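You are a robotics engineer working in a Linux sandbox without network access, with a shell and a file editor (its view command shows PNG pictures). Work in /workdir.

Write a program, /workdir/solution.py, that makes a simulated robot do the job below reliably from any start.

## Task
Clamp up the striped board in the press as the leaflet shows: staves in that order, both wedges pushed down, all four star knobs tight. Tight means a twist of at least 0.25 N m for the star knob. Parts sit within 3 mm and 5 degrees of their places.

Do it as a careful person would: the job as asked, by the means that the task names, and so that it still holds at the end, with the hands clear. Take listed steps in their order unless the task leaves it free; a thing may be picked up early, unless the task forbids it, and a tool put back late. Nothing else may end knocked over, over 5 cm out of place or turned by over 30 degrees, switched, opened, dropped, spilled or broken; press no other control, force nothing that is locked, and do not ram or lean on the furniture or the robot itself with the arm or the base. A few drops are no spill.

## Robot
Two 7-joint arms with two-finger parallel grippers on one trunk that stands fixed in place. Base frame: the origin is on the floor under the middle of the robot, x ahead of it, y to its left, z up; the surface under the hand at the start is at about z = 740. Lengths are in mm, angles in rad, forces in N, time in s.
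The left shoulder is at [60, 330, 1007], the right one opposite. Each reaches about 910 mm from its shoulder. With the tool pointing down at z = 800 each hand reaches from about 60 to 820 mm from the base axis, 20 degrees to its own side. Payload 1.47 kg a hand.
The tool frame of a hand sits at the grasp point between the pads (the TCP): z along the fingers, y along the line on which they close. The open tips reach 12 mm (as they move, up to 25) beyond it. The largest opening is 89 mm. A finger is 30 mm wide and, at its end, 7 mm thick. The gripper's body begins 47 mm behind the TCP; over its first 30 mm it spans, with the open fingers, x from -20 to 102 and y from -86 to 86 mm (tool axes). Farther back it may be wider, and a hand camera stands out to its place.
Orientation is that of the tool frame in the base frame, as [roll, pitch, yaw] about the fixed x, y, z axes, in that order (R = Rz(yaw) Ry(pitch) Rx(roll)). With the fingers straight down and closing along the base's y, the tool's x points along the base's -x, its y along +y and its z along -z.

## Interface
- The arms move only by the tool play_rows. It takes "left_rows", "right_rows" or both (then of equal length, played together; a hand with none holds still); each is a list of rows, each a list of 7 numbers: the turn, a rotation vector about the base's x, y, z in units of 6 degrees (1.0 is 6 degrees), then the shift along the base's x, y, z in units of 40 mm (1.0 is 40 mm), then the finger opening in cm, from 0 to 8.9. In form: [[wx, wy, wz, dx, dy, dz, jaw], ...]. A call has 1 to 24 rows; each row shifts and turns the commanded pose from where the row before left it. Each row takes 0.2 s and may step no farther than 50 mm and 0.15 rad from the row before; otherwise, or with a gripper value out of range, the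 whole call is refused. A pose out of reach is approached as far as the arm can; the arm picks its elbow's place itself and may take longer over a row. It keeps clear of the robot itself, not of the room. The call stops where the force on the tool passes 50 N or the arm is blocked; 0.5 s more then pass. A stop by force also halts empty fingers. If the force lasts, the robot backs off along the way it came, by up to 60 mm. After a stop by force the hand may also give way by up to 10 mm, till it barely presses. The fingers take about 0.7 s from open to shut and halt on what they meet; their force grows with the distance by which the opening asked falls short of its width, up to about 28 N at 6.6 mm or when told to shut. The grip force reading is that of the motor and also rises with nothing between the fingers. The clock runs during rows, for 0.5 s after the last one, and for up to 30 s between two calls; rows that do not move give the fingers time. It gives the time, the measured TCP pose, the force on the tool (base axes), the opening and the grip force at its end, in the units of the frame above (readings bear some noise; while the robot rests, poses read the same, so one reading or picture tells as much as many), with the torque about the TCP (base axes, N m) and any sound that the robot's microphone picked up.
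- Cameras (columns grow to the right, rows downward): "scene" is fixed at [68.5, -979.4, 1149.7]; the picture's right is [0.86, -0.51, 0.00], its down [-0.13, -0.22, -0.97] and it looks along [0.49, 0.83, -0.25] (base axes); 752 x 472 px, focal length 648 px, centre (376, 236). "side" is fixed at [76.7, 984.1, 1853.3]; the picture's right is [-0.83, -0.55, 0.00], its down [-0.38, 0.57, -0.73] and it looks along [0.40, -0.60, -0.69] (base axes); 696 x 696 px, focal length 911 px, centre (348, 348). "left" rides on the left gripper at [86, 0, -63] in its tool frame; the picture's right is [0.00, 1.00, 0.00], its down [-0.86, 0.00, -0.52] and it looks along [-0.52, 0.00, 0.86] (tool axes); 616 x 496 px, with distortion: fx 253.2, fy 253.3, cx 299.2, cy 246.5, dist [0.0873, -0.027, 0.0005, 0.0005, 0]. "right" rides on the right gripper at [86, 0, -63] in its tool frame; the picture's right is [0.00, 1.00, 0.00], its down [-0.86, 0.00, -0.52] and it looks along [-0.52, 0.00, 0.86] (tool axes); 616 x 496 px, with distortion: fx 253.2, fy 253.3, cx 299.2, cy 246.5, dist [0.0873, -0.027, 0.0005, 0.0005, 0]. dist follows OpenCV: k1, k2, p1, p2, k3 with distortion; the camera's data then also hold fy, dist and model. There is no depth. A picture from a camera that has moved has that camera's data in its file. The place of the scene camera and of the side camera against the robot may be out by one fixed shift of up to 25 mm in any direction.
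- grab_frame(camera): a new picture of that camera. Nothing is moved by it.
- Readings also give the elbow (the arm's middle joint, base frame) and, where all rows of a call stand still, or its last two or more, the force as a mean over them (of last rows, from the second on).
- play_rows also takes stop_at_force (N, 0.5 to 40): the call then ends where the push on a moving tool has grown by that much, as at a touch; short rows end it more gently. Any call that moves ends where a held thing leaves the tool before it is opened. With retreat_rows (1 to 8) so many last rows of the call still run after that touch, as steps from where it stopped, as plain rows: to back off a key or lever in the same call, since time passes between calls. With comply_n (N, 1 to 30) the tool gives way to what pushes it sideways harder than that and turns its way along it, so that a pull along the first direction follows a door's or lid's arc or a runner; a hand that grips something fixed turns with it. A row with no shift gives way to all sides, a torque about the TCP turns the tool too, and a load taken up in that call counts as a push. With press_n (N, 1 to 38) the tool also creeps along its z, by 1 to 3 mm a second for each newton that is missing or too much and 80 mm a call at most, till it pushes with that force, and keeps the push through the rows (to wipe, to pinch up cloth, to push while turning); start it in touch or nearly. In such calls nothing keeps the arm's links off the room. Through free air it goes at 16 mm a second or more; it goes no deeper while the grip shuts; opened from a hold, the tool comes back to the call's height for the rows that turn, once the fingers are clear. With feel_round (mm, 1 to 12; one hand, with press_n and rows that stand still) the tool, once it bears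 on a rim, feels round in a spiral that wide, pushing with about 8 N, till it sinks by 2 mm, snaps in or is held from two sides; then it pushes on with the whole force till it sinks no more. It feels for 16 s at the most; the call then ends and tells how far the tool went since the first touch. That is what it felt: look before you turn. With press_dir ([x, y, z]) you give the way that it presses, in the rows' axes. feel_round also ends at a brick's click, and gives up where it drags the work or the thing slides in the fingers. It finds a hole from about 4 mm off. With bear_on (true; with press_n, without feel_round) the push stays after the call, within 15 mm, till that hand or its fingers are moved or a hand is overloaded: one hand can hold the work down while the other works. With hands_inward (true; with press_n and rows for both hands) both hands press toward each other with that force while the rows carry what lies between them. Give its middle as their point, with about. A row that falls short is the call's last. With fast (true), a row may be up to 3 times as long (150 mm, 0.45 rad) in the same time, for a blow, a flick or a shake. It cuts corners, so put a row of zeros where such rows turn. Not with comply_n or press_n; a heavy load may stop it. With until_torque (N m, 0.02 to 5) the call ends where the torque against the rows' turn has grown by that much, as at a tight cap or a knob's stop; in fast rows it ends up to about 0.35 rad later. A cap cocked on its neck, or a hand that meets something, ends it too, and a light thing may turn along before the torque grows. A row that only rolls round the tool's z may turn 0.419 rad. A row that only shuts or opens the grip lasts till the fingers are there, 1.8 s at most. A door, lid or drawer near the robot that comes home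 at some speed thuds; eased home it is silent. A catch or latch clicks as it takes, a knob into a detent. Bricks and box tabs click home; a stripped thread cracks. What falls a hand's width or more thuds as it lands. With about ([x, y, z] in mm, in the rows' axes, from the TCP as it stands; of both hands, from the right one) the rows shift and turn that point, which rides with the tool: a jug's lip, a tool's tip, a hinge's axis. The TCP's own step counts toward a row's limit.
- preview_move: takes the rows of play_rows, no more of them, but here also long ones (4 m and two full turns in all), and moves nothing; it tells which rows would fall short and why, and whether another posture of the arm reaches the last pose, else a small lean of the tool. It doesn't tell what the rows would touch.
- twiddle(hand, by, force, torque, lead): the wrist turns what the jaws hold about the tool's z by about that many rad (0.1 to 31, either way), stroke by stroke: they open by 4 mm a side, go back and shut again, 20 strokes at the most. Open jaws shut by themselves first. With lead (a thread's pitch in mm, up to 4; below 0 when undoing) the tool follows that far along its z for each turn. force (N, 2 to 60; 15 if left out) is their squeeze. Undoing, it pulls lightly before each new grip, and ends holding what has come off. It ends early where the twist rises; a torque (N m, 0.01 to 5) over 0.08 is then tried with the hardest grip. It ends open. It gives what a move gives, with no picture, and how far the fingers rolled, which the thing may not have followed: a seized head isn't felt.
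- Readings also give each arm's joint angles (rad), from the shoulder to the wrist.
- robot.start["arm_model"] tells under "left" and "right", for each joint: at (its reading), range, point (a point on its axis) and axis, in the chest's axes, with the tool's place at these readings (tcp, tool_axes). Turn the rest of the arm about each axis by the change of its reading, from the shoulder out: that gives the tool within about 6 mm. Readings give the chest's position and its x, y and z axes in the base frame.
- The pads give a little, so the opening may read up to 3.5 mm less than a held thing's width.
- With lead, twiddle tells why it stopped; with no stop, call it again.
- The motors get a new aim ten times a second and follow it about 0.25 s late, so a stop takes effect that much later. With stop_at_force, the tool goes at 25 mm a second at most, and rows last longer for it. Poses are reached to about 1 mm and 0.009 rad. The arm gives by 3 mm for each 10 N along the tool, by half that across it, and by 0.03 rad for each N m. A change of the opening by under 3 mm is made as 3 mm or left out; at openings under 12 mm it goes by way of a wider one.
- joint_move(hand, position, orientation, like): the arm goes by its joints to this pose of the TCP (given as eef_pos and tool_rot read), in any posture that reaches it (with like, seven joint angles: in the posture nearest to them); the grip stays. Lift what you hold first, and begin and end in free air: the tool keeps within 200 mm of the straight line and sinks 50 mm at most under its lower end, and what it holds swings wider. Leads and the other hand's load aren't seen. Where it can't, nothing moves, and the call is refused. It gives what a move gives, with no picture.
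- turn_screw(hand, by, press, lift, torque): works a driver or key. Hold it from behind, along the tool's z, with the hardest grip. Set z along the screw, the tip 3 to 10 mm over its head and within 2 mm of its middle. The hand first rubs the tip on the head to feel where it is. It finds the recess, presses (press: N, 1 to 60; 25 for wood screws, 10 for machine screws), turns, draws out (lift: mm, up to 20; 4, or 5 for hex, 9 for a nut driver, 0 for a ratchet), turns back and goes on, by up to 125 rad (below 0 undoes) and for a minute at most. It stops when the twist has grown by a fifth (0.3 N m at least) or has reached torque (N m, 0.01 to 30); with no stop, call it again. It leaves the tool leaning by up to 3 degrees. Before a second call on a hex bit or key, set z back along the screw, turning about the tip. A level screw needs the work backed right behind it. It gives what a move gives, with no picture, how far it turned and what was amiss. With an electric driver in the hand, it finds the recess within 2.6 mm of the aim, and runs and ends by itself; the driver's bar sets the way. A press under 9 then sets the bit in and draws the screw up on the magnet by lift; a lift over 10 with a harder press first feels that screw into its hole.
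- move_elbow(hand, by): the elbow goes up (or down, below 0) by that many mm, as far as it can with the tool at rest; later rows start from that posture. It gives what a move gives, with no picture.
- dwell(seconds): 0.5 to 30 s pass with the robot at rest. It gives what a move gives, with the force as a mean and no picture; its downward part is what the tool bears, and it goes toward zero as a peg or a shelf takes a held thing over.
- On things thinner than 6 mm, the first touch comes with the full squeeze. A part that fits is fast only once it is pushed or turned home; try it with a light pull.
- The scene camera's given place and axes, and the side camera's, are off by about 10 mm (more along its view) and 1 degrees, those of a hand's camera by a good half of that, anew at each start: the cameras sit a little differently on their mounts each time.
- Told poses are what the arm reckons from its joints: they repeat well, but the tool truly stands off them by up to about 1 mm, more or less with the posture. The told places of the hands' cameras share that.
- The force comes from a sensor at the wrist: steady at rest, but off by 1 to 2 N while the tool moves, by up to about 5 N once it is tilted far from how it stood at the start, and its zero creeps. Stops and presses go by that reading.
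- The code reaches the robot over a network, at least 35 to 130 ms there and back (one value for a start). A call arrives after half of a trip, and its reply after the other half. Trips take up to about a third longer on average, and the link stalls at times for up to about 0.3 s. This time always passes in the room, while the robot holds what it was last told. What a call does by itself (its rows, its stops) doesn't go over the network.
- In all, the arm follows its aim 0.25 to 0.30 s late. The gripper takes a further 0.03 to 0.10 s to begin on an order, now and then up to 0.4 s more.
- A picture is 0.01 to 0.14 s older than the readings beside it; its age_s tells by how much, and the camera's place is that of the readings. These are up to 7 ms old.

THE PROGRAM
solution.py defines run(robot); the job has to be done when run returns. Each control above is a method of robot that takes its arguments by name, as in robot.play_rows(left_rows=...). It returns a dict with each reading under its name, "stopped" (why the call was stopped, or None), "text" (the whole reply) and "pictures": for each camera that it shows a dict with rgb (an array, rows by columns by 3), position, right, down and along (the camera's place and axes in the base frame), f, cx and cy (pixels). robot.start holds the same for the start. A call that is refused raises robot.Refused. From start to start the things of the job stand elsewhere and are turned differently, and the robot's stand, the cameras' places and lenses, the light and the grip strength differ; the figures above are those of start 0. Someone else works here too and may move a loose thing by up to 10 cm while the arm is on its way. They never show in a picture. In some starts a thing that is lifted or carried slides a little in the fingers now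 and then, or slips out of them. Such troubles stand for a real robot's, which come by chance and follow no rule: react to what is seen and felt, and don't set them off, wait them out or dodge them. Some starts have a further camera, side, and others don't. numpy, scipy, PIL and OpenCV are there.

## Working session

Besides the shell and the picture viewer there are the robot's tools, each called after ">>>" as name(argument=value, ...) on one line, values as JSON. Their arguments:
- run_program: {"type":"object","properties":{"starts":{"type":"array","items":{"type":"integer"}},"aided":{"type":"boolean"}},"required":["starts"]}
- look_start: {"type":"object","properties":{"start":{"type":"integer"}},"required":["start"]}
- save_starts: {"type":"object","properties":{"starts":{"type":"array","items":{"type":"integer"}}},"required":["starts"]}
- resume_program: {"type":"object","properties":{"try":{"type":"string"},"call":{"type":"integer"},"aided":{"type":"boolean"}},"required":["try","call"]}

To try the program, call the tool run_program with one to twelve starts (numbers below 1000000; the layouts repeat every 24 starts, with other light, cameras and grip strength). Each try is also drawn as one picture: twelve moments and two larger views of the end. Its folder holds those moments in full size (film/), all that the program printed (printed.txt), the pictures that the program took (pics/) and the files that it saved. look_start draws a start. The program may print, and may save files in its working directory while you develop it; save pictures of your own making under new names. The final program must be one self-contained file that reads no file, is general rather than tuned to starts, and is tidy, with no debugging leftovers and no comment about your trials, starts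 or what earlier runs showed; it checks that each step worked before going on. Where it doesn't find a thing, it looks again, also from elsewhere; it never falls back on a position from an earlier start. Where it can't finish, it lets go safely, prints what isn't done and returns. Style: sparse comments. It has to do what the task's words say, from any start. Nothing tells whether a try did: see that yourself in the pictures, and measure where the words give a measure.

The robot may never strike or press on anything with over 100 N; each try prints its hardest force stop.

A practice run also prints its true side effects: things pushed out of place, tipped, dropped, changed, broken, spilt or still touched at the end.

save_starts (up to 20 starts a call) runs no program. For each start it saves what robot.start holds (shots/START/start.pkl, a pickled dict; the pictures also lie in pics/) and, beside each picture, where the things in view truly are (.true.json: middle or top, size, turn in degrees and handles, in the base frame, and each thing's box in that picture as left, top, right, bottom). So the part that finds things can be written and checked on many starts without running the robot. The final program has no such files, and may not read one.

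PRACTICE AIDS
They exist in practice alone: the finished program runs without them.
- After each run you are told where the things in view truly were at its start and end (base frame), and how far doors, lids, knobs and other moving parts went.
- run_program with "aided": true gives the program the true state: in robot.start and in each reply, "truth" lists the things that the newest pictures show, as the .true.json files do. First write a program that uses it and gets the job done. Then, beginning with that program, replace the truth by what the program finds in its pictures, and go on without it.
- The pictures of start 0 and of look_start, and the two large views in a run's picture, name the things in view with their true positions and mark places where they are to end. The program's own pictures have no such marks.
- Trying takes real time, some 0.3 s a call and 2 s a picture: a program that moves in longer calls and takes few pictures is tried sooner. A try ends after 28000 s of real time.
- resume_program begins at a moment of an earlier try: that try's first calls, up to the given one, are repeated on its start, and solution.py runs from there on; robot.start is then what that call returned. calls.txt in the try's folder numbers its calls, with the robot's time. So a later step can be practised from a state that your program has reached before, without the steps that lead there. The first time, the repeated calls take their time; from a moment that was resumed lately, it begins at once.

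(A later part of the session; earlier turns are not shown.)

```bash
cd /workdir; ls; ls src dev runs; wc -l src/*.py; cat dev/main_dev.py; cat src/a_geo.py
```

```text
dev
lg.sh
mont.py
pics
runs
shots
solution.py
src
start0
t1.py
t_tri.py
tmp
tools_a.py
tools_b.py
dev:
__pycache__
arm0.py
cols.pkl
geo0.py
harness.py
load.py
m_col.py
m_fing.py
m_parts.py
m_parts2.py
m_press.py
main_dev.py
off.py
plans.py
press_fit.pkl
t_cal.py
t_det.py
t_fing.py
t_j.py
t_k.py
t_knob.py
t_plan.py
t_w.py

runs:
003_start2
004_start2
005_start2
006_start2
007_start0
007_start1
007_start3
007_start5
008_start30
008_start31
008_start33
008_start34
008_start35
008_start37
008_start38
008_start42
009_start30
010_start16
010_start5
011_start16
011_start2
011_start21
011_start5
012_start16
012_start21
013_start16
014_start16

src:
__pycache__
a_geo.py
b_vis.py
c_arm.py
d_plan.py
e_job.py
  231 src/a_geo.py
  362 src/b_vis.py
  143 src/c_arm.py
  138 src/d_plan.py
  525 src/e_job.py
 1399 total
import sys; sys.path[:0]=['/workdir/src','/workdir/dev']
from harness import *
import e_job as M
RESUME=None; LAST=99
def run(robot):
    job=M.Job(start(robot,M)); k0=restore(job,RESUME) if RESUME else 0
    for k,(name,step) in enumerate(job.steps()):
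        if k<k0 or k>LAST: continue
        if k: save(job,k)
        for attempt in range(4):
            note('STEP',k,name)
            try: step(); break
            except M.Trouble as e:
                note('TROUBLE',str(e)); print(k,str(e)[:60])
                if job.held: return
            except Exception: note('EXC',traceback.format_exc()); print('failed in',k,name); return
        else: return
"""Clamps up the striped board in the press: staves, wedges, bars, star knobs.

Lengths are in mm, angles in rad. A pose is a 4 x 4 matrix in the base frame unless its name says otherwise.
"""
import cv2
import numpy as np
from numpy import pi, radians as rad
from numpy.linalg import inv, norm
from scipy.spatial.transform import Rotation

TABLE = 740.0
ORDER = ("walnut", "ash", "padauk", "walnut", "padauk", "ash", "walnut")  # from the fence, as on the leaflet

# Places in the press frame: origin on the table under the middle of the fence's face, x towards the fence.
BED = 18.0
SLOTS = (-42.0, 42.0)
BAR_X, BAR_Y = -83.0, (-95.0, 95.0)
STUD_X, STUD_TOP, PITCH = (15.0, -181.0), 77.0, 1.25


# ---------------------------------------------------------------- geometry

def rotv(w):
    return Rotation.from_rotvec(w).as_matrix()


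def logv(R):
    return Rotation.from_matrix(R).as_rotvec()


def frame(R=np.eye(3), p=(0, 0, 0)):
    T = np.eye(4)
    T[:3, :3], T[:3, 3] = R, p
    return T


def flat(x, y, z, yaw=0.0):
    c, s = np.cos(yaw), np.sin(yaw)
    return np.array([[c, -s, 0, x], [s, c, 0, y], [0, 0, 1, z], [0, 0, 0, 1.0]])


def turned(*w):
    return frame(rotv(w))


def nudge(v):
    """A small move: three shifts in mm, three turns in hundredths of a radian."""
    return frame(rotv(np.asarray(v[3:6]) / 100), v[:3])


def apply(T, X):
    return np.asarray(X) @ T[:3, :3].T + T[:3, 3]


def wrap(angle, period=2 * pi):
    return (angle + period / 2) % period - period / 2


def heading(v):
    return np.arctan2(v[..., 1], v[..., 0])


def ramp(x, zero, one):
    return np.clip((x - zero) / (one - zero), 0, 1)


def circle(x, y, z, r, n=16):
    a = np.arange(n) * 2 * pi / n
    return np.c_[x + r * np.cos(a), y + r * np.sin(a), np.full(n, z)]


class Shape:
    """Edges to fit to pictures, convex solids that hide what is behind them, and boxes for clearance."""

    def __init__(self):
        self.ends, self.normals, self.weights = np.zeros((0, 2, 3)), np.zeros((0, 2, 3)), np.zeros(0)
        self.solids, self.corners = [], []
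        self.box_poses, self.box_halves = np.zeros((0, 4, 4)), np.zeros((0, 3))

    def edges(self, a, b, n0, n1, weight):
        if weight:
            self.ends = np.r_[self.ends, np.stack([a, b], 1)]
            self.normals = np.r_[self.normals, np.stack(np.broadcast_arrays(n0, n1, a)[:2], 1)]
            self.weights = np.r_[self.weights, np.full(len(a), weight)]

    def prism(self, low, high, weights=(0.3, 1, 1), solid=True):
        """Corners run anticlockwise; the weights are those of the foot, side and top edges."""
        low, high = np.array(low, float), np.array(high, float)
        low2, high2 = np.roll(low, -1, 0), np.roll(high, -1, 0)
        sides = np.cross(low2 - low, high - low)
        sides /= norm(sides, axis=1)[:, None]
        up = np.array([0, 0, 1.0])
        self.edges(low, low2, sides, -up, weights[0])
        self.edges(low, high, sides, np.roll(sides, 1, 0), weights[1])
        self.edges(high, high2, sides, up, weights[2])
        if solid:
            self.solids.append((np.r_[sides, [-up, up]], np.r_[(sides * low).sum(1), -low[0, 2], high[0, 2]]))
            self.corners.append(np.r_[low, high])
        return self

    def room(self, x0, x1, y0, y1, z0, z1, pose=np.eye(4)):
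        low, high = np.array([x0, y0, z0], float), np.array([x1, y1, z1], float)
        self.box_poses = np.r_[self.box_poses, [pose @ frame(p=(low + high) / 2)]]
        self.box_halves = np.r_[self.box_halves, [abs(high - low) / 2]]
        return self

    def box(self, x0, x1, y0, y1, z0, z1, **options):
        y0, y1 = sorted((y0, y1))
        base = [(x0, y0), (x1, y0), (x1, y1), (x0, y1)]
        self.prism([(*p, z0) for p in base], [(*p, z1) for p in base], **options)
        return self.room(x0, x1, y0, y1, z0, z1)

    def rod(self, x, y, r, z0, z1, **options):
        self.prism(circle(x, y, z0, r), circle(x, y, z1, r), **options)
        return self.room(x - r, x + r, y - r, y + r, z0, z1)

    def mark(self, points, facing=(0, 0, 1), weight=1):
        points = np.array(points, float)
        self.edges(points, np.roll(points, -1, 0), np.array(facing, float), np.zeros(3), weight)
        return self


def press_shape():
    s = Shape().box(-208, 30, -135, 135, 0, BED).box(0, 30, -135, 135, BED, 36)
    for side, slot, stud_y in zip((-1, 1), SLOTS, BAR_Y):
        s.box(-142, 0, side * 112, side * 135, BED, 30)
        s.box(-204, -172, slot - 13, slot + 13, BED, 38)
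        for cheek in (-1, 1):
            s.box(-204, -163.6, slot + cheek * 13, slot + cheek * 20, BED, 38)
        for x, foot in zip(STUD_X, (36, 25)):
            s.rod(x, stud_y, 4, foot, STUD_TOP - 1, weights=(0, 1, 0))
        s.room(STUD_X[1] - 7, STUD_X[1] + 7, stud_y - 7, stud_y + 7, BED, 25)
        s.mark(circle(-190.3, slot, 38, 3.8)).mark(circle(15, slot, 36, 3.8)).mark(circle(-196, side * 123, BED, 4.5))
    return s


def stick_shape(length, width, holes=()):
    s = Shape().box(-length / 2, length / 2, -width / 2, width / 2, -11, 11)
    for x in holes:
        for face in (-1, 1):
            s.mark(circle(x, 0, 11 * face, 5), (0, 0, face))
    return s


def wedge_shape():
    """Its upright face looks along x."""
    foot = [(-6, -12, -25), (16, -12, -25), (16, 12, -25), (-6, 12, -25)]
    top = [(-16, -12, 25), (16, -12, 25), (16, 12, 25), (-16, 12, 25)]
    return Shape().prism(foot, top, weights=(1, 1, 1)).room(-16, 16, -12, 12, -25, 25)


def knob_shape():
    lobes = 17 + 2.2 * np.cos(np.arange(48) * pi / 4)
    s = Shape().prism(circle(0, 0, -1, lobes, 48), circle(0, 0, 11, lobes, 48), weights=(1, 0, 1), solid=False)
    s.prism(circle(0, 0, -1, 15), circle(0, 0, 11, 15), weights=(0, 0, 0))
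    s.mark(circle(0, 0, 11, 6.2), weight=3).mark(circle(0, 0, 11, 3.5), weight=1)
    for k in range(3):
        s.room(-19, 19, -11, 11, -11, 11, flat(0, 0, 0, k * pi / 3))
    return s


def leaflet_shape():
    """Origin under the middle of the lower edge, x away from the robot."""
    foot = [(0, -210, 0), (190, -210, 0), (190, 210, 0), (0, 210, 0)]
    ridge = [(190, -210, 265), (191, -210, 265), (191, 210, 265), (190, 210, 265)]
    s = Shape().prism(foot, ridge, weights=(0, 0, 0))
    s.mark([foot[0], foot[3], ridge[3], ridge[0]], (-0.81, 0, 0.58))
    return s.room(0, 326, -210, 210, -60, 0, turned(0, -np.arctan2(265, 190), 0))


def finger_reach(gap):
    return np.interp(gap, (0, 20, 30, 40, 60, 75, 89), (24.5, 25, 24.9, 24, 21.1, 17.3, 12.2))


def hand_shape(gap):
    """In the tool frame; the corners outline what the hand hides from its camera."""
    s, tip, inner = Shape(), finger_reach(gap), gap / 2
    for side in (-1, 1):
        s.box(-15, 15, side * inner, side * (inner + 7), tip - 42, tip, weights=(0, 0, 0))
        s.box(-11, 11, side * (inner + 7), side * (inner + 13.5), tip - 44, tip - 11, weights=(0, 0, 0))
        link = [(0, 42), (16, 42), (34, 64), (52, 68), (52, 85), (4, 85)]
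        s.corners.append(np.array([(x, side * (inner + y), tip - z) for x in (-17, 17) for y, z in link]))
        s.room(-19, 19, side * inner, side * (inner + 24), tip - 58, tip - 42)
        s.room(-19, 19, side * inner, side * (64 + gap / 4), -77, tip - 58)
    s.box(-20, 20, -45, 45, -75, -47, weights=(0, 0, 0))
    return s.room(20, 103, -28, 28, -100, -47).room(-45, 45, -64, 64, -250, -77)


def open_pads_shape():
    """The outline of the wide open pads as the hand's camera sees it."""
    s = Shape()
    for side in (-1, 1):
        a = np.array([(14.8, 52.5, -4), (-14.8, 44.7, -24), (-11, 44.7, 10), (14.8, 46, 10)]) * (1, side, 1)
        b = np.array([(14.8, 52.5, 7), (-14.8, 44.7, 6), (11, 44.7, 10), (14.8, 51, 10)]) * (1, side, 1)
        s.edges(a, b, np.array([0.7, 0, -0.7]), np.zeros(3), 1)
    return s


class Kind:
    def __init__(self, name, shape, half, rests=(np.eye(4),), twins=(np.eye(4),)):
        self.name, self.shape, self.half = name, shape, np.array(half, float)
        self.twins = twins  # turns that map it onto itself
        corners = np.concatenate(shape.corners + [shape.ends.reshape(-1, 3)])
        self.corners = corners
        self.rests = [flat(0, 0, TABLE - apply(T, corners)[:, 2].min()) @ T for T in rests]


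class Thing:
    def __init__(self, kind, pose):
        self.kind, self.pose, self.loose = kind, pose, kind not in (PRESS, LEAFLET)

    @property
    def at(self):
        return self.pose[:3, 3]


def stick(name, length, width, holes=()):
    twins = [np.eye(4)] + [turned(*w) for w in pi * np.eye(3)]
    return Kind(name, stick_shape(length, width, holes), (length / 2, width / 2, 11), twins=twins)


STAVES = {name: stick(name, 220, width) for name, width in (("walnut", 18), ("ash", 30), ("padauk", 16))}
BAR = stick("bar", 230, 30, holes=(-98, 98))
WEDGE = Kind("wedge", wedge_shape(), (16, 12, 25))
KNOB = Kind("knob", knob_shape().prism(circle(0, 0, -11, 8), circle(0, 0, -1, 8), weights=(0, 0, 0)), (19, 19, 11),
            twins=[flat(0, 0, 0, a) for a in rad(np.arange(0, 360, 10))])
HOLDER = Kind("holder", Shape().box(-112.5, 112.5, -60, 60, -10, 10), (112.5, 60, 10))
PRESS = Kind("press", press_shape(), (0, 0, 0))
LEAFLET = Kind("leaflet", leaflet_shape(), (0, 0, 0))
PADS = open_pads_shape()
STOCK = {**{kind: ORDER.count(name) for name, kind in STAVES.items()}, BAR: 2, WEDGE: 2, KNOB: 4}
```

```bash
cd /workdir; cat src/c_arm.py
```

```text
from b_vis import *
# ---------------------------------------------------------------- arms

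DOWN = np.diag([1.0, -1, -1, 1])


class Trouble(Exception):
    """A step did not go as it should."""


def tool_pose(x, y, z, yaw=0.0, tilt=0.0):
    """Fingers down, camera towards yaw; a tilt points the fingers that way too and raises the camera."""
    return flat(x, y, z, yaw) @ turned(0, -tilt, 0) @ DOWN


def yaw_and_swing(T):
    """Splits tool poses into a yaw and a turn about a level axis that leans the tool."""
    z = T[..., :3, 2]
    lean = np.arccos(np.clip(-z[..., 2], -1, 1)) / np.maximum(np.hypot(z[..., 0], z[..., 1]), 1e-9)
    yaw = np.arctan2(T[..., 1, 0] + T[..., 0, 1], T[..., 0, 0] - T[..., 1, 1])
    return yaw, np.stack([z[..., 1] * lean, -z[..., 0] * lean], -1)


class Arm:
    STRETCH, TWIST = 640, rad(138)  # limits: wrist from the shoulder, yaw from the arm's bearing

    def __init__(self, robot, side, readings):
        self.robot, self.side, self.readings, self.eye = robot, side, readings, Eye()
        self.sign = 1 if side == "left" else -1
        self.shoulder = np.array(robot.start["chest position"]) + robot.start["arm_model"][side]["point"][0]
        self.opening = 89.0
        self.sync()

    def read(self, name):
        return np.array(self.readings[f"{self.side}_{name}"], float)

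    @property
    def pose(self):
        return frame(Rotation.from_euler("xyz", self.read("tool_rot")).as_matrix(), self.read("eef_pos"))

    @property
    def gap(self):
        return float(self.read("finger_gap"))

    def bearing(self, T):
        return heading(T[..., :3, 3] - self.shoulder)

    def twist(self, T):
        return wrap(yaw_and_swing(T)[0] - self.bearing(T))

    def stretch(self, T):
        offset, z = T[..., :3, 3] - self.shoulder, T[..., :3, 2]
        along = (offset * z).sum(-1)
        return np.hypot(along - 246.8, norm(offset - along[..., None] * z, axis=-1) - 76)

    def reaches(self, T):
        near = norm((T[..., :3, 3] - 246.8 * T[..., :3, 2] - self.shoulder)[..., :2], axis=-1) < 235
        return (self.stretch(T) < self.STRETCH) & (abs(self.twist(T)) < self.TWIST) & ~near & (T[..., 2, 2] < -0.45)

    def within_reach(self, T):
        """The pose, drawn in towards the shoulder as far as it has to be."""
        T = T.copy()
        while self.stretch(T) > self.STRETCH + 2 and norm(T[:2, 3] - self.shoulder[:2]) > 300:
            T[:2, 3] -= 0.004 * (T[:2, 3] - self.shoulder[:2])
        return T

    def coordinates(self, T, twist=0.0):
        """Position, yaw and swing; the yaw is unwound to suit the wrist joint."""
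        yaw, swing = yaw_and_swing(T)
        middle = self.bearing(T) + twist
        return np.r_[T[:3, 3], middle + wrap(yaw - middle), swing]

    @staticmethod
    def pose_at(q):
        return frame(rotv((q[4], q[5], 0)), q[:3]) @ flat(0, 0, 0, q[3]) @ DOWN

    def sync(self):
        self.aim = self.coordinates(self.pose, self.sign * self.read("joint angles")[6])

    def steps(self, start, poses, stride=40, turn=0.13):
        """Coordinates from start on through the poses."""
        path = [start]
        for T in poses:
            a, b = path[-1], self.coordinates(T)
            n = int(np.ceil(max(norm((b - a)[:3]) / stride, norm((b - a)[3:]) / turn, 1e-3)))
            path += [a + (b - a) * k / n for k in range(1, n + 1)]
        return path

    def go(self, *poses, opening=None, stride=40, turn=0.13, pause=0, **options):
        """Moves through the poses. Returns why it was stopped, or None."""
        self.opening = self.opening if opening is None else float(np.clip(opening, 0, 89))
        path = self.steps(self.aim, poses, stride, turn)
        path += [path[-1]] * pause
        turns = [self.pose_at(q)[:3, :3] for q in path]
        rows = [[*logv(R1 @ R0.T) / rad(6), *(q1 - q0)[:3] / 40, self.opening / 10]
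                for q0, q1, R0, R1 in zip(path, path[1:], turns, turns[1:])]
        for i in range(0, len(rows), 24):
            self.readings.update(self.robot.play_rows(**{f"{self.side}_rows": rows[i:i + 24]}, **options))
            if self.readings["stopped"]:
                break
        self.aim = path[-1]
        if self.readings["stopped"] or "press_n" in options or norm(self.aim[:3] - self.pose[:3, 3]) > 15:
            self.sync()
        return self.readings["stopped"]

    def settle(self, T):
        """Goes to a pose and corrects for where the arm really stands. Returns the correction."""
        error = np.zeros(6)
        for gain in (0.8, 0.6, 0.5, 0):
            if self.go(self.corrected(T, error), stride=12):
                raise Trouble("the hand was stopped on its way")
            miss = np.r_[T[:3, 3] - self.pose[:3, 3], 100 * logv(T[:3, :3] @ self.pose[:3, :3].T)]
            if norm(miss[:2]) < 0.55 and abs(miss[2]) < 0.9 and abs(miss[5]) < 0.5:
                break
            error += gain * miss
        note("settle", miss, error)
        return error

    @staticmethod
    def corrected(T, error):
        return frame(rotv(error[3:] / 100) @ T[:3, :3], T[:3, 3] + error[:3])

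    def rise(self, height, **options):
        return self.go(self.within_reach(flat(0, 0, height) @ self.pose_at(self.aim)), stride=18, **options)

    def touch(self, shift, force, stride=1.0):
        """Moves by a shift until something stops the hand. Returns whether it did."""
        return bool(self.go(frame(p=shift) @ self.pose_at(self.aim), stride=stride, stop_at_force=force))

    def lift_elbow(self):
        """The elbow drifts sideways as the arm works, and would run a shoulder joint to its end."""
        wrist = (self.pose[:3, 3] - 246.8 * self.pose[:3, 2] - self.shoulder)[:2]
        elbow = (self.read("elbow") - self.shoulder)[:2]
        if abs(wrist[0] * elbow[1] - wrist[1] * elbow[0]) > 65 * norm(wrist):
            self.readings.update(self.robot.move_elbow(hand=self.side, by=300))
            self.sync()

    def grip(self, opening):
        self.go(opening=opening, pause=1)

    def look(self):
        self.go(pause=1)
        return View(self.robot.grab_frame(camera=self.side)["pictures"][self.side], self.eye, self.pose, self.gap)
```

```bash
cd /workdir; cat src/e_job.py
```

```text
from d_plan import *
from harness import H
# ---------------------------------------------------------------- the job

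def difference(A, B):
    """How far apart two poses are: (mm, rad)."""
    return norm(A[:3, 3] - B[:3, 3]), norm(logv(A[:3, :3] @ B[:3, :3].T))


def raised(T, height):
    return flat(0, 0, height) @ T


class Job:
    def __init__(self, robot):
        self.readings = dict(robot.start)
        self.left, self.right = self.arms = [Arm(robot, side, self.readings) for side in ("left", "right")]
        self.things, self.press, self.table = [], None, None
        self.active, self.held, self.hold, self.width = None, None, None, 0.0
        self.knobs = {}
        self.packed = 0.0  # width of the staves that lie against the fence

    def others(self, *things):
        return [thing for thing in self.things if thing not in things and thing is not self.held]

    def spare(self, kind):
        return [thing for thing in self.things if thing.kind is kind and thing.loose]

    # ------------------------------------------------------------ moving

    def use(self, arm):
        if self.active not in (None, arm):
            self.park(self.active)
        self.active = arm

    def park(self, arm):
        self.travel(arm, tool_pose(410, arm.shoulder[1] + 280 * arm.sign, TABLE + 230, 0.6 * arm.sign), 89)

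    def travel(self, arm, goal, opening=None):
        """Goes up, across and down to the goal, as low as is clear."""
        start, others = arm.pose_at(arm.aim), self.others()
        hands = [hand_shape(gap) for gap in {arm.gap, arm.gap if opening is None else opening}]
        lowest = max(start[2, 3], goal[2, 3])
        for z, draw_in in [(z, d) for z in np.arange(lowest, max(lowest, TABLE + 270) + 1, 14) for d in (0, 0.15, 0.3)]:
            a, b = (arm.within_reach(raised(T, z - T[2, 3])) for T in (start, goal))
            inner = [frame(T[:3, :3], T[:3, 3] + draw_in * (arm.shoulder - T[:3, 3]) * (1, 1, 0)) for T in (a, b)]
            via = [a, *inner, b] if draw_in else [a, b]
            path = np.array([arm.pose_at(q) for q in arm.steps(arm.coordinates(a), via[1:], 15, 0.1)])
            room = min(clearance(path, hand, others).min() for hand in hands)
            if self.held:
                room = min(room, clearance(path @ inv(self.hold), self.held.kind.shape, others).min())
            if room > 12:
                break
        else:
            raise Trouble("no clear way for the hand")
        note("travel", arm.side, z, draw_in, goal)
        if z - start[2, 3] > 5 and start[2, 3] < TABLE + 130:
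            self.move(arm, via.pop(0), stride=30)
        arm.lift_elbow()
        self.move(arm, *via, goal, opening=opening)
        if difference(arm.pose, goal)[0] > 8:
            raise Trouble("the hand fell short")

    def move(self, arm, *poses, **options):
        stopped = arm.go(*poses, **options)
        self.check_hold(arm)
        if stopped:
            raise Trouble(f"the hand was stopped: {stopped}")

    def check_hold(self, arm):
        if self.held:
            self.held.pose = arm.pose @ inv(self.hold)
            if arm.gap < self.width - 5:
                name, self.things = self.held.kind.name, self.others()
                self.held = None
                raise Trouble(f"the {name} slipped out")

    # ------------------------------------------------------------ looking

    def look_from(self, arm, x, y, height, yaw=0, tilt=30):
        self.use(arm)
        self.travel(arm, arm.within_reach(tool_pose(x, y, TABLE + height, rad(yaw), rad(tilt))), 89)
        return arm.look()

    def overview(self, arm):
        stands = [(400, 420, 15), (720, 440, 30), (590, 130, 30)] if arm is self.left else [(400, -350, 15), (720, -330, 30), (450, 0, 20)]
        return [self.look_from(arm, x, y, 250, 0, tilt) for x, y, tilt in stands]

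    def survey(self):
        """Finds the press, calibrates both hand cameras on it and finds the parts."""
        views, close, seen = [], [], []
        for arm in self.arms:
            own = self.overview(arm)
            press = find_press(own)
            for x, y in ((620, 250), (620, -150), (480, 100)):
                if press is None:
                    own.append(self.look_from(arm, x, y, 270))
                    press = find_press(own)
            if press is None:
                raise Trouble("the press was not found")
            x, y, _ = apply(press, (-120, 0, 0))
            for yaw in (-80, 80):
                own.append(self.look_from(arm, x, y + 15 * (arm.sign - 1), 160, yaw, 15))
            for view in own[2:]:
                pose = find_press([view], press)
                if pose is not None:
                    close.append(view), seen.append(pose)
            views += own
        if min(sum(view.eye is arm.eye for view in close) for arm in self.arms) < 2:
            raise Trouble("the press was not seen well enough")
        pose, support = calibrate(close, seen)
        note("press", pose, support, *[inv(CAMERA) @ arm.eye.mount for arm in self.arms])
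        for view in views:
            view.refresh()
        self.press = Thing(PRESS, pose)
        self.things, self.table = [self.press], find_table(views, pose)
        leaflet = find_leaflet(views, pose)
        if leaflet is not None:
            self.things.append(Thing(LEAFLET, leaflet))
        self.find_missing(views)

    def open_area(self, kind):
        """Where on the grid a thing of this kind may lie."""
        area = self.table.copy()
        for thing in self.things:
            if thing.kind is not HOLDER or kind is not KNOB:
                area &= ~footprint(thing.kind, thing.pose)
        return area

    def find_missing(self, views):
        for kind, count in {HOLDER: 1, **STOCK}.items():
            count -= sum(thing.kind is kind for thing in self.things)
            if count:
                self.things += find_parts(kind, views, self.open_area(kind), self.others(), count)

    def update(self, view, near):
        """Measures the loose things near a point anew, and looks for those that are no longer where they were."""
        gone = []
        for thing in self.others():
            if thing.loose and norm((thing.at - near)[:2]) < 90 + thing.kind.half[0] and showing([view], thing.at):
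                guesses = [thing.pose] + [thing.pose @ flat(0, 0, 0, pi)] * (thing.kind is WEDGE)
                merit, pose = judge(thing.kind, guesses, [view], self.others(thing))
                note("update", thing.kind.name, merit, pose, pose[:3, 3] - thing.at)
                if merit > 0.5:
                    thing.pose = pose
                else:
                    gone.append(thing)
        if gone:
            self.things = self.others(*gone)
            self.find_missing([view])
        note("view", view, self)

    def search(self, kind):
        """Looks over the whole table until a spare thing of the kind is known."""
        views = []
        for arm in sorted(self.arms, key=lambda arm: arm is not self.active):
            views += self.overview(arm)
            self.find_missing(views)
            if self.spare(kind):
                return
        raise Trouble(f"no {kind.name} was found")

    # ------------------------------------------------------------ choosing

    def spots(self, thing):
        """Free places on the table to set a thing down, the handiest first."""
        free = self.table.copy()
        for other in self.others(thing):
            free &= ~footprint(other.kind, other.pose)
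        room = cv2.distanceTransform(free.astype(np.uint8), cv2.DIST_L2, 5) * CELL
        half, spots = thing.kind.half, []
        along = np.linspace(-1, 1, 9) * max(half[0] - half[1], 0)
        for x in range(340, 700, 30):
            for y in range(-420, 540, 30):
                for yaw in rad(np.arange(0, 1 if thing.kind is KNOB else 360 if thing.kind is WEDGE else 180, 30)):
                    i = ((x + along * np.cos(yaw) - GRID_X[0, 0]) / CELL).astype(int)
                    j = ((y + along * np.sin(yaw) - GRID_Y[0, 0]) / CELL).astype(int)
                    margin = room[i, j].min() - half[1]
                    if margin > 20:
                        cost = np.hypot(x - 450, y - self.press.at[1] / 2) / 100 + max(55 - margin, 0) / 8
                        spots.append((flat(x, y, 0, yaw) @ thing.kind.rests[0], cost + abs(wrap(yaw)) * (thing.kind is WEDGE)))
        return sorted(spots, key=lambda spot: spot[1])

    def direct(self, thing, goals, others):
        plans = [Picks(arm, thing, others).plan(goals) for arm in self.arms]
        for plan in filter(None, plans):
            plan.cost += 0.8 * (plan.arm is not self.active)
        return min(filter(None, plans), key=lambda plan: plan.cost, default=None)

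    def by_way_of_table(self, thing, goals):
        """A plan that sets the thing down where it can be taken straight to its goal."""
        others = self.others(thing)
        for square in (True, False)[:1 + (thing.kind is WEDGE)]:
            picks = [p for p in (Picks(arm, thing, others, square) for arm in self.arms) if len(p.costs)]
            plans = []
            for spot in self.spots(thing)[:80] if picks else ():
                plan = min(filter(None, (p.plan([spot]) for p in picks)), key=lambda plan: plan.cost, default=None)
                onward = plan and self.direct(Thing(thing.kind, spot[0]), goals, others)
                if onward:
                    plan.cost, plan.final = plan.cost + onward.cost + 6, False
                    plans.append(plan)
                    if len(plans) == 4:
                        break
            if plans:
                return min(plans, key=lambda plan: plan.cost)

    def choose(self, things, goals):
        def preference(plan):
            return plan.cost - plan.thing.at[0] / 120

        plans = [plan for plan in (self.direct(thing, goals, self.others(thing)) for thing in things) if plan]
        if min([plan.cost for plan in plans], default=np.inf) > 13:
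            plans += [plan for plan in (self.by_way_of_table(thing, goals) for thing in things) if plan]
        return min(plans, key=preference, default=None)

    # ------------------------------------------------------------ handling

    def stand_off(self, arm, tool):
        """Where the camera has a good look at what the tool is about to touch."""
        return arm.within_reach(raised(tool, 62) @ flat(0, 0, -35))

    def take(self, kind, goals):
        """Picks up a thing of the kind so that it can be set on one of the goals. Returns the arm."""
        for _ in range(12):
            if not self.spare(kind):
                self.search(kind)
            plan = self.choose(self.spare(kind), goals)
            if plan is None:
                self.drag(min(self.spare(kind), key=lambda thing: thing.at[0]))
                continue
            arm, thing = plan.arm, plan.thing
            note("plan", arm.side, kind.name, plan.final, plan.cost, thing.pose, plan.tool, plan.opening, plan.goals[0][0])
            self.use(arm)
            self.travel(arm, self.stand_off(arm, plan.tool), 89)
            before = thing.pose
            self.update(arm.look(), thing.at)
            shift, turn = difference(before, thing.pose)
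            if thing not in self.things or shift > 8 or (turn > 0.3 and kind is not KNOB):
                continue
            tool = plan.tool if kind is not KNOB else frame(p=thing.at - before[:3, 3]) @ before @ plan.hold
            if clearance([tool], hand_shape(plan.opening), self.others(thing))[0] < 0.8 or arm.stretch(tool) > arm.STRETCH + 3:
                continue
            self.pick(plan, tool)
            if plan.final:
                return arm
            self.set_down(arm, plan.goals)
        raise Trouble(f"no {kind.name} could be picked up")

    def pick(self, plan, tool):
        arm, thing = plan.arm, plan.thing
        arm.go(arm.within_reach(raised(tool, 50)), opening=plan.opening)
        error = arm.settle(raised(tool, 34))
        if arm.go(arm.corrected(tool, error), stride=5, stop_at_force=7):
            arm.rise(60)
            raise Trouble(f"the fingers met something on the way to the {thing.kind.name}")
        arm.grip(0)
        note("gap", arm.gap, plan.width)
        if not plan.width - 4 < arm.gap < plan.width + 2.5 + 6 * (thing.kind is WEDGE and not plan.final) and not (thing.kind is WEDGE and not plan.final and arm.gap > 20):
            arm.grip(max(plan.opening, arm.gap + 6))
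            arm.rise(60)
            raise Trouble(f"the fingers did not close on the {thing.kind.name}")
        slip = inv(tool) @ arm.pose
        slip = nudge((slip[0, 3], 0, slip[2, 3], 0, 100 * logv(slip[:3, :3])[1], 0))
        self.held, self.hold, self.width = thing, inv(thing.pose) @ tool @ slip, arm.gap
        self.move(arm, arm.within_reach(raised(arm.pose_at(arm.aim), 30)), stride=10)

    def measure_hold(self, view):
        """Sees how the held thing sits in the fingers."""
        kind, axes = self.held.kind, view.tool[:3, :3]
        pose = view.tool @ inv(self.hold)
        guesses = [pose @ flat(0, 0, 0, yaw) for yaw in rad(np.array((0, 15, 30, 45)))] if kind is KNOB else [pose]
        level = pose[:3, :3] if kind is KNOB else flat(0, 0, 0, heading(axes[:, 1]) - pi / 2)[:3, :3]
        steady = judge(kind, guesses, [view], [], sigma=(2, 2, 0, 0, 0, 20) if kind is KNOB else (2, 0.5, 0, 0, 0, 0.5),
                       axes=level, reaches=(7, 5, 3, 2))
        slid = judge(kind, guesses, [view], [], sigma=(4, 0.5, 4, 0.5, 8, 0.5), axes=axes, reaches=(14, 10, 7, 5, 3, 2))
        merit, fitted = slid if slid[0] > steady[0] + (0.17 if kind in (WEDGE, KNOB) else 0.03) else steady
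        note("hold", steady[0], inv(pose) @ steady[1], slid[0], inv(pose) @ slid[1], "slid" if fitted is slid[1] else "")
        if merit > 0.4:
            self.held.pose, self.hold = fitted, inv(fitted) @ view.tool

    def line_up(self, arm, goals, height):
        """Holds the thing a little above a goal and measures it against the press. Returns its pose at the goal."""
        for _ in range(4):
            best = best_put(arm, self.held.kind, self.hold[None], np.array([self.width]), np.zeros(1), goals, self.others())
            if best is None:
                raise Trouble(f"the {self.held.kind.name} cannot be set in its place as it is held")
            goal = best[2]
            hover = arm.within_reach(raised(goal @ self.hold, height))
            self.travel(arm, hover)
            view = arm.look()
            before = self.hold
            self.measure_hold(view)
            press, support, amount = refit(PRESS, self.press.pose, [view], self.others(self.press) + [self.held],
                                           sigma=(1, 1, 0, 0, 0, 0.4), reaches=(6, 4, 3, 2))
            note("local press", support, amount, inv(self.press.pose) @ press)
            note("view", view, self)
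            if self.held.kind is KNOB:
                goal = goal @ flat(0, 0, 0, heading((before @ inv(self.hold))[:3, 0]))
            shift, turn = difference(raised(goal @ self.hold, height), hover)
            if shift < 8 and turn < 0.06:
                near = norm((goal[:3, 3] - apply(press, (-90, 0, 0)))[:2]) < 160
                return press @ inv(self.press.pose) @ goal if near and support > 0.4 and amount > 30 else goal
        raise Trouble(f"the {self.held.kind.name} keeps sliding in the fingers")

    def lower(self, arm, pose, start, force, stride=2.0):
        """Lowers the held thing from a height above the pose onto it. Returns how far above it it stopped."""
        tool = pose @ self.hold
        error = arm.settle(raised(tool, start))
        arm.go(arm.corrected(tool, error), stride=stride, stop_at_force=force)
        self.check_hold(arm)
        note("lower", arm.pose[:3, 3] - tool[:3, 3])
        return arm.pose[2, 3] - tool[2, 3]

    def release(self, arm, pose, play=5, height=35):
        arm.grip(self.width + play)
        self.held.pose, self.held = pose, None
        arm.rise(height)

    def set_down(self, arm, goals):
        pose = self.line_up(arm, goals, 60)
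        self.move(arm, raised(pose @ self.hold, 30))
        self.lower(arm, raised(pose, -0.7), 26, 4, stride=3)
        self.release(arm, pose, 14, 50)

    def drag(self, thing):
        raise Trouble("drag")

    # ------------------------------------------------------------ steps

    def in_press(self, x, y, z, yaw=0.0):
        return self.press.pose @ flat(x, y, z, yaw)

    def lay_stave(self, kind):
        width = 2 * kind.half[1]
        gaps = [gap for gap in (11, 13, 18, 28, 40, 55, 70, 85) if self.packed + gap + width < 159.5]
        goals = [(self.in_press(-self.packed - gap - width / 2, 0, BED + 11, pi / 2), gap / 40) for gap in gaps]
        arm = self.take(kind, goals)
        stave = self.held
        pose = self.line_up(arm, goals, 36)
        if self.lower(arm, pose, 26, 3) > 3:
            raise Trouble("the stave came down on something")
        self.release(arm, pose, 3.5)
        place = self.in_press(-self.packed - width / 2, 0, BED + 11, pi / 2)
        self.push_home(stave, place)
        self.packed += width
        stave.loose = False

    def push_home(self, stave, place):
        """Pushes a stave along the bed until it lies against the fence or the stave before it."""
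        half, others = stave.kind.half[1], self.others(stave)
        x0, x1 = (apply(inv(self.press.pose), T[:3, 3])[0] - half for T in (stave.pose, place))
        choices = []
        for arm in self.arms:
            for opening, opening_cost in ((60, 0), (0, 1.5)):
                for tilt in TILTS[:7]:
                    tip = finger_reach(opening)
                    front, low = tip * np.sin(tilt) + 15 * np.cos(tilt), tip * np.cos(tilt) + 15 * np.sin(tilt)
                    start, end = (self.press.pose @ tool_pose(x - front, 0, BED + 3.5 + low, 0, tilt) for x in (x0 - 5, x1))
                    cost = strain(arm, end) + crowding([start], opening, others)[0] + 6 * tilt + opening_cost + 4 * (arm is not self.active)
                    choices.append((cost, arm, opening, start, end))
        cost, arm, opening, start, end = min(choices, key=lambda choice: choice[0])
        if not np.isfinite(cost):
            raise Trouble("the stave cannot be pushed home")
        self.use(arm)
        self.travel(arm, raised(start, 34), opening)
        error = arm.settle(raised(start, 30))
        if arm.go(arm.corrected(start, error), stride=5, stop_at_force=5):
            arm.rise(30)
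            raise Trouble("the fingers met something behind the stave")
        ahead = self.press.pose[:3, 0]
        near, beyond = (arm.corrected(frame(p=d * ahead) @ end, error) for d in (-4, 5))
        arm.go(near, stride=5, stop_at_force=8) or arm.go(beyond, stride=1, stop_at_force=7)
        short = (end[:3, 3] - arm.pose[:3, 3]) @ ahead
        note("pushed", short, arm.read("contact_force"))
        arm.go(frame(p=-4 * ahead) @ arm.pose)
        stave.pose = frame(p=-max(short, 0) * ahead) @ place
        arm.rise(60)
        view = arm.look()
        merit, pose = judge(stave.kind, [place], [view], others, sigma=(3, 3, 3, 3, 3, 3))
        note("laid", merit, inv(place) @ pose)
        note("view", view, self)

    def set_wedge(self, slot):
        place = self.in_press(-self.packed - 16, slot, BED + 25)
        arm = self.take(WEDGE, [(place, 0)])
        wedge, (ahead, across, up) = self.held, self.press.pose[:3, :3].T
        pose = self.line_up(arm, [(place, 0)], 36)
        # Between the slots there is room to feel for the last stave with the wedge's foot.
        self.move(arm, pose @ flat(-9, -slot, 36) @ self.hold)
        if arm.touch(-22 * up, 4, 4) or not arm.touch(20 * ahead, 4):
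            arm.rise(25)
            raise Trouble("the wedge did not find the last stave")
        pose = pose @ flat((arm.pose @ inv(self.hold) - pose)[:3, 3] @ ahead, 0, 0)
        note("felt", inv(place) @ pose)
        self.move(arm, pose @ flat(-3, -slot, 32) @ self.hold, pose @ flat(-2, 0, 30) @ self.hold, stride=15)
        for side in (0, 1.2, -1.2, 2.4, -2.4):
            if self.lower(arm, pose @ flat(-1.5, side, 12), 15, 4, stride=1.5) < 3.5:
                break
            arm.rise(6)
        else:
            raise Trouble("the wedge did not go into its slot")
        arm.go(pose @ flat(0, side, -2) @ self.hold, stride=1.5, stop_at_force=8)
        note("wedge", arm.pose[:3, 3] - (pose @ self.hold)[:3, 3])
        self.release(arm, place, 12, 40)
        wedge.loose = False

    def press_down(self, wedge):
        choices = []
        for arm in self.arms:
            for tilt in TILTS[:5]:
                low = 24.5 * np.cos(tilt) + 15 * np.sin(tilt)
                back = (15 * np.cos(tilt) - 24.5 * np.sin(tilt) - 3) * (tilt > 0)
                tool = wedge.pose @ tool_pose(3 + back, 0, 25 + low, 0, tilt)
                choices.append((strain(arm, tool) + 30 * tilt + 2 * (arm is not self.active), arm, tool))
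        _, arm, tool = min(choices, key=lambda choice: choice[0])
        self.use(arm)
        self.travel(arm, raised(tool, 25), 0)
        arm.go(raised(tool, -15), stride=2.5, stop_at_force=3)
        note("touch", arm.pose[2, 3] - tool[2, 3], arm.read("contact_force"))
        arm.go(raised(tool, -20), stride=1, stop_at_force=28)
        note("pressed", arm.pose[2, 3] - tool[2, 3], arm.read("contact_force"))
        arm.rise(30)

    def lay_bar(self, y):
        place = self.in_press(BAR_X, y, BED + 33)
        goals = [(place, 0)]
        arm = self.take(BAR, goals)
        bar = self.held
        pose = self.line_up(arm, goals, 50)
        if self.lower(arm, pose, 43, 4) > 3:
            raise Trouble("the bar did not go over the studs")
        self.release(arm, place, 12, 50)
        bar.loose = False

    def arc(self, knob):
        """The longest clockwise stroke round a knob: the arm and its tool poses."""
        yaws, best = rad(np.arange(175, -176, -5)), (-np.inf,)
        for arm in self.arms:
            base = flat(*knob.at, arm.bearing(knob.pose))
            for tilt in TILTS[:8]:
                hold = grasp(KNOB, np.array([0, 0, 1.0]), np.array([0, -1.0, 0]), tilt, 14 + 6 * np.sin(tilt))
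                tools = np.array([base @ flat(0, 0, 0, yaw) @ hold for yaw in yaws])
                ok = arm.reaches(tools) & (clearance(tools, hand_shape(46), self.others(knob)) > 1.5)
                edges = np.flatnonzero(np.diff(np.r_[0, ok, 0])).reshape(-1, 2)
                for a, b in edges:
                    worth = np.log(b - a) - 1.5 * tilt + 0.2 * (arm is self.active)
                    best = max(best, (worth, arm, tools[a:b]), key=lambda choice: choice[0])
        return best[1:]

    def start_knob(self, x, y):
        start = self.in_press(x, y, STUD_TOP + 11)
        goals = [(start, 0)]
        arm = self.take(KNOB, goals)
        knob = self.held
        pose = self.line_up(arm, goals, 14)
        if self.lower(arm, raised(pose, -10), 15, 4, stride=1.2) > 6:
            raise Trouble("the knob did not go onto its stud")
        note("started", inv(self.press.pose) @ knob.pose)
        self.release(arm, flat(*pose[:2, 3], knob.at[2]), 12, 45)
        knob.loose, self.knobs[x, y] = False, knob
        note("height", self.knob_height(arm, knob))

    def knob_height(self, arm, knob):
        view = arm.look()
        merit, pose = judge(KNOB, [knob.pose @ flat(0, 0, 0, a) for a in rad(np.array((0, 15, 30, 45)))], [view], self.others(knob), sigma=(3, 3, 5, 0, 0, 20))
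        m2, p2 = judge(KNOB, [pose @ flat(*(inv(pose) @ knob.pose)[:2, 3], 0)], [view], self.others(knob), sigma=(0, 0, 5, 0, 0, 20))
        note("knob", merit, inv(self.press.pose) @ pose, m2, inv(self.press.pose) @ p2, [t["centre"] for t in H.truth if "star" in t["name"] and t["centre"][2] > 800])
        note("view", view, self)

    def screw(self, knob, turns=None):
        """Turns a knob clockwise, by so many turns or until it is tight."""
        arm, tools = self.arc(knob)
        note("arc", arm.side, len(tools), tools[0], tools[-1])
        upright = tools[0][2, 2] < -0.999
        self.use(arm)
        self.travel(arm, raised(tools[0], 40), 50)
        error = arm.settle(raised(tools[0], 30))
        tools = [arm.corrected(T, error) for T in tools]
        arm.go(tools[0], stride=5, stop_at_force=6)
        done = 0.0
        while done < (turns or 9) - 0.02:
            path = [raised(T, -PITCH * (done + i / 72)) for i, T in enumerate(tools) if done + i / 72 <= (turns or 9) + 0.01]
            arm.go(*path[:1])
            arm.grip(0)
            yaw = arm.aim[3]
            if knob.at[2] - PITCH * (done + len(path) / 72) > TABLE + 73.3:
                stopped = arm.go(*path[3::3], path[-1], turn=0.3, fast=True, until_torque=0.3) if upright else arm.go(*path[1:], until_torque=0.3)
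            else:
                for i in range(1, len(path), 3):
                    stopped = arm.go(*path[i:i + 3], until_torque=0.3)
                    if stopped or arm.read("wrist_torque")[2] > 0.3:
                        stopped = True
                        break
            if stopped:
                for k in range(12):
                    arm.go(flat(*knob.at, -0.015) @ flat(*-knob.at) @ arm.pose_at(arm.aim))
                    if abs(arm.read("wrist_torque")[2]) > 0.45:
                        break
            done += (yaw - arm.aim[3]) / 2 / pi
            note("stroke", done, stopped)
            arm.grip(50)
            if stopped:
                break
            if done < (turns or 9) - 0.02:
                arm.go(*path[-4::-4], path[0], turn=0.42, fast=True)
        knob.pose = raised(knob.pose, -PITCH * done)
        arm.rise(45)
        self.knob_height(arm, knob)

    def steps(self):
        yield "find the press and the parts", self.survey
        for n, name in enumerate(ORDER):
            yield f"lay stave {n + 1} ({name})", lambda name=name: self.lay_stave(STAVES[name])
        for slot in SLOTS:
            yield "set a wedge", lambda slot=slot: self.set_wedge(slot)
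        yield "push the wedges down", lambda: [self.press_down(t) for t in self.things * 2 if t.kind is WEDGE]
        for y in BAR_Y:
            yield "lay a bar", lambda y=y: self.lay_bar(y)
        for y in BAR_Y:
            back, front = ((x, y) for x in STUD_X)
            yield "put on a front knob", lambda: self.start_knob(*front)
            yield "run it down", lambda: self.screw(self.knobs[front], 5.1)
            yield "put on a back knob", lambda: self.start_knob(*back)
            yield "tighten it", lambda: self.screw(self.knobs[back])
            yield "tighten the front knob", lambda: self.screw(self.knobs[front])
```

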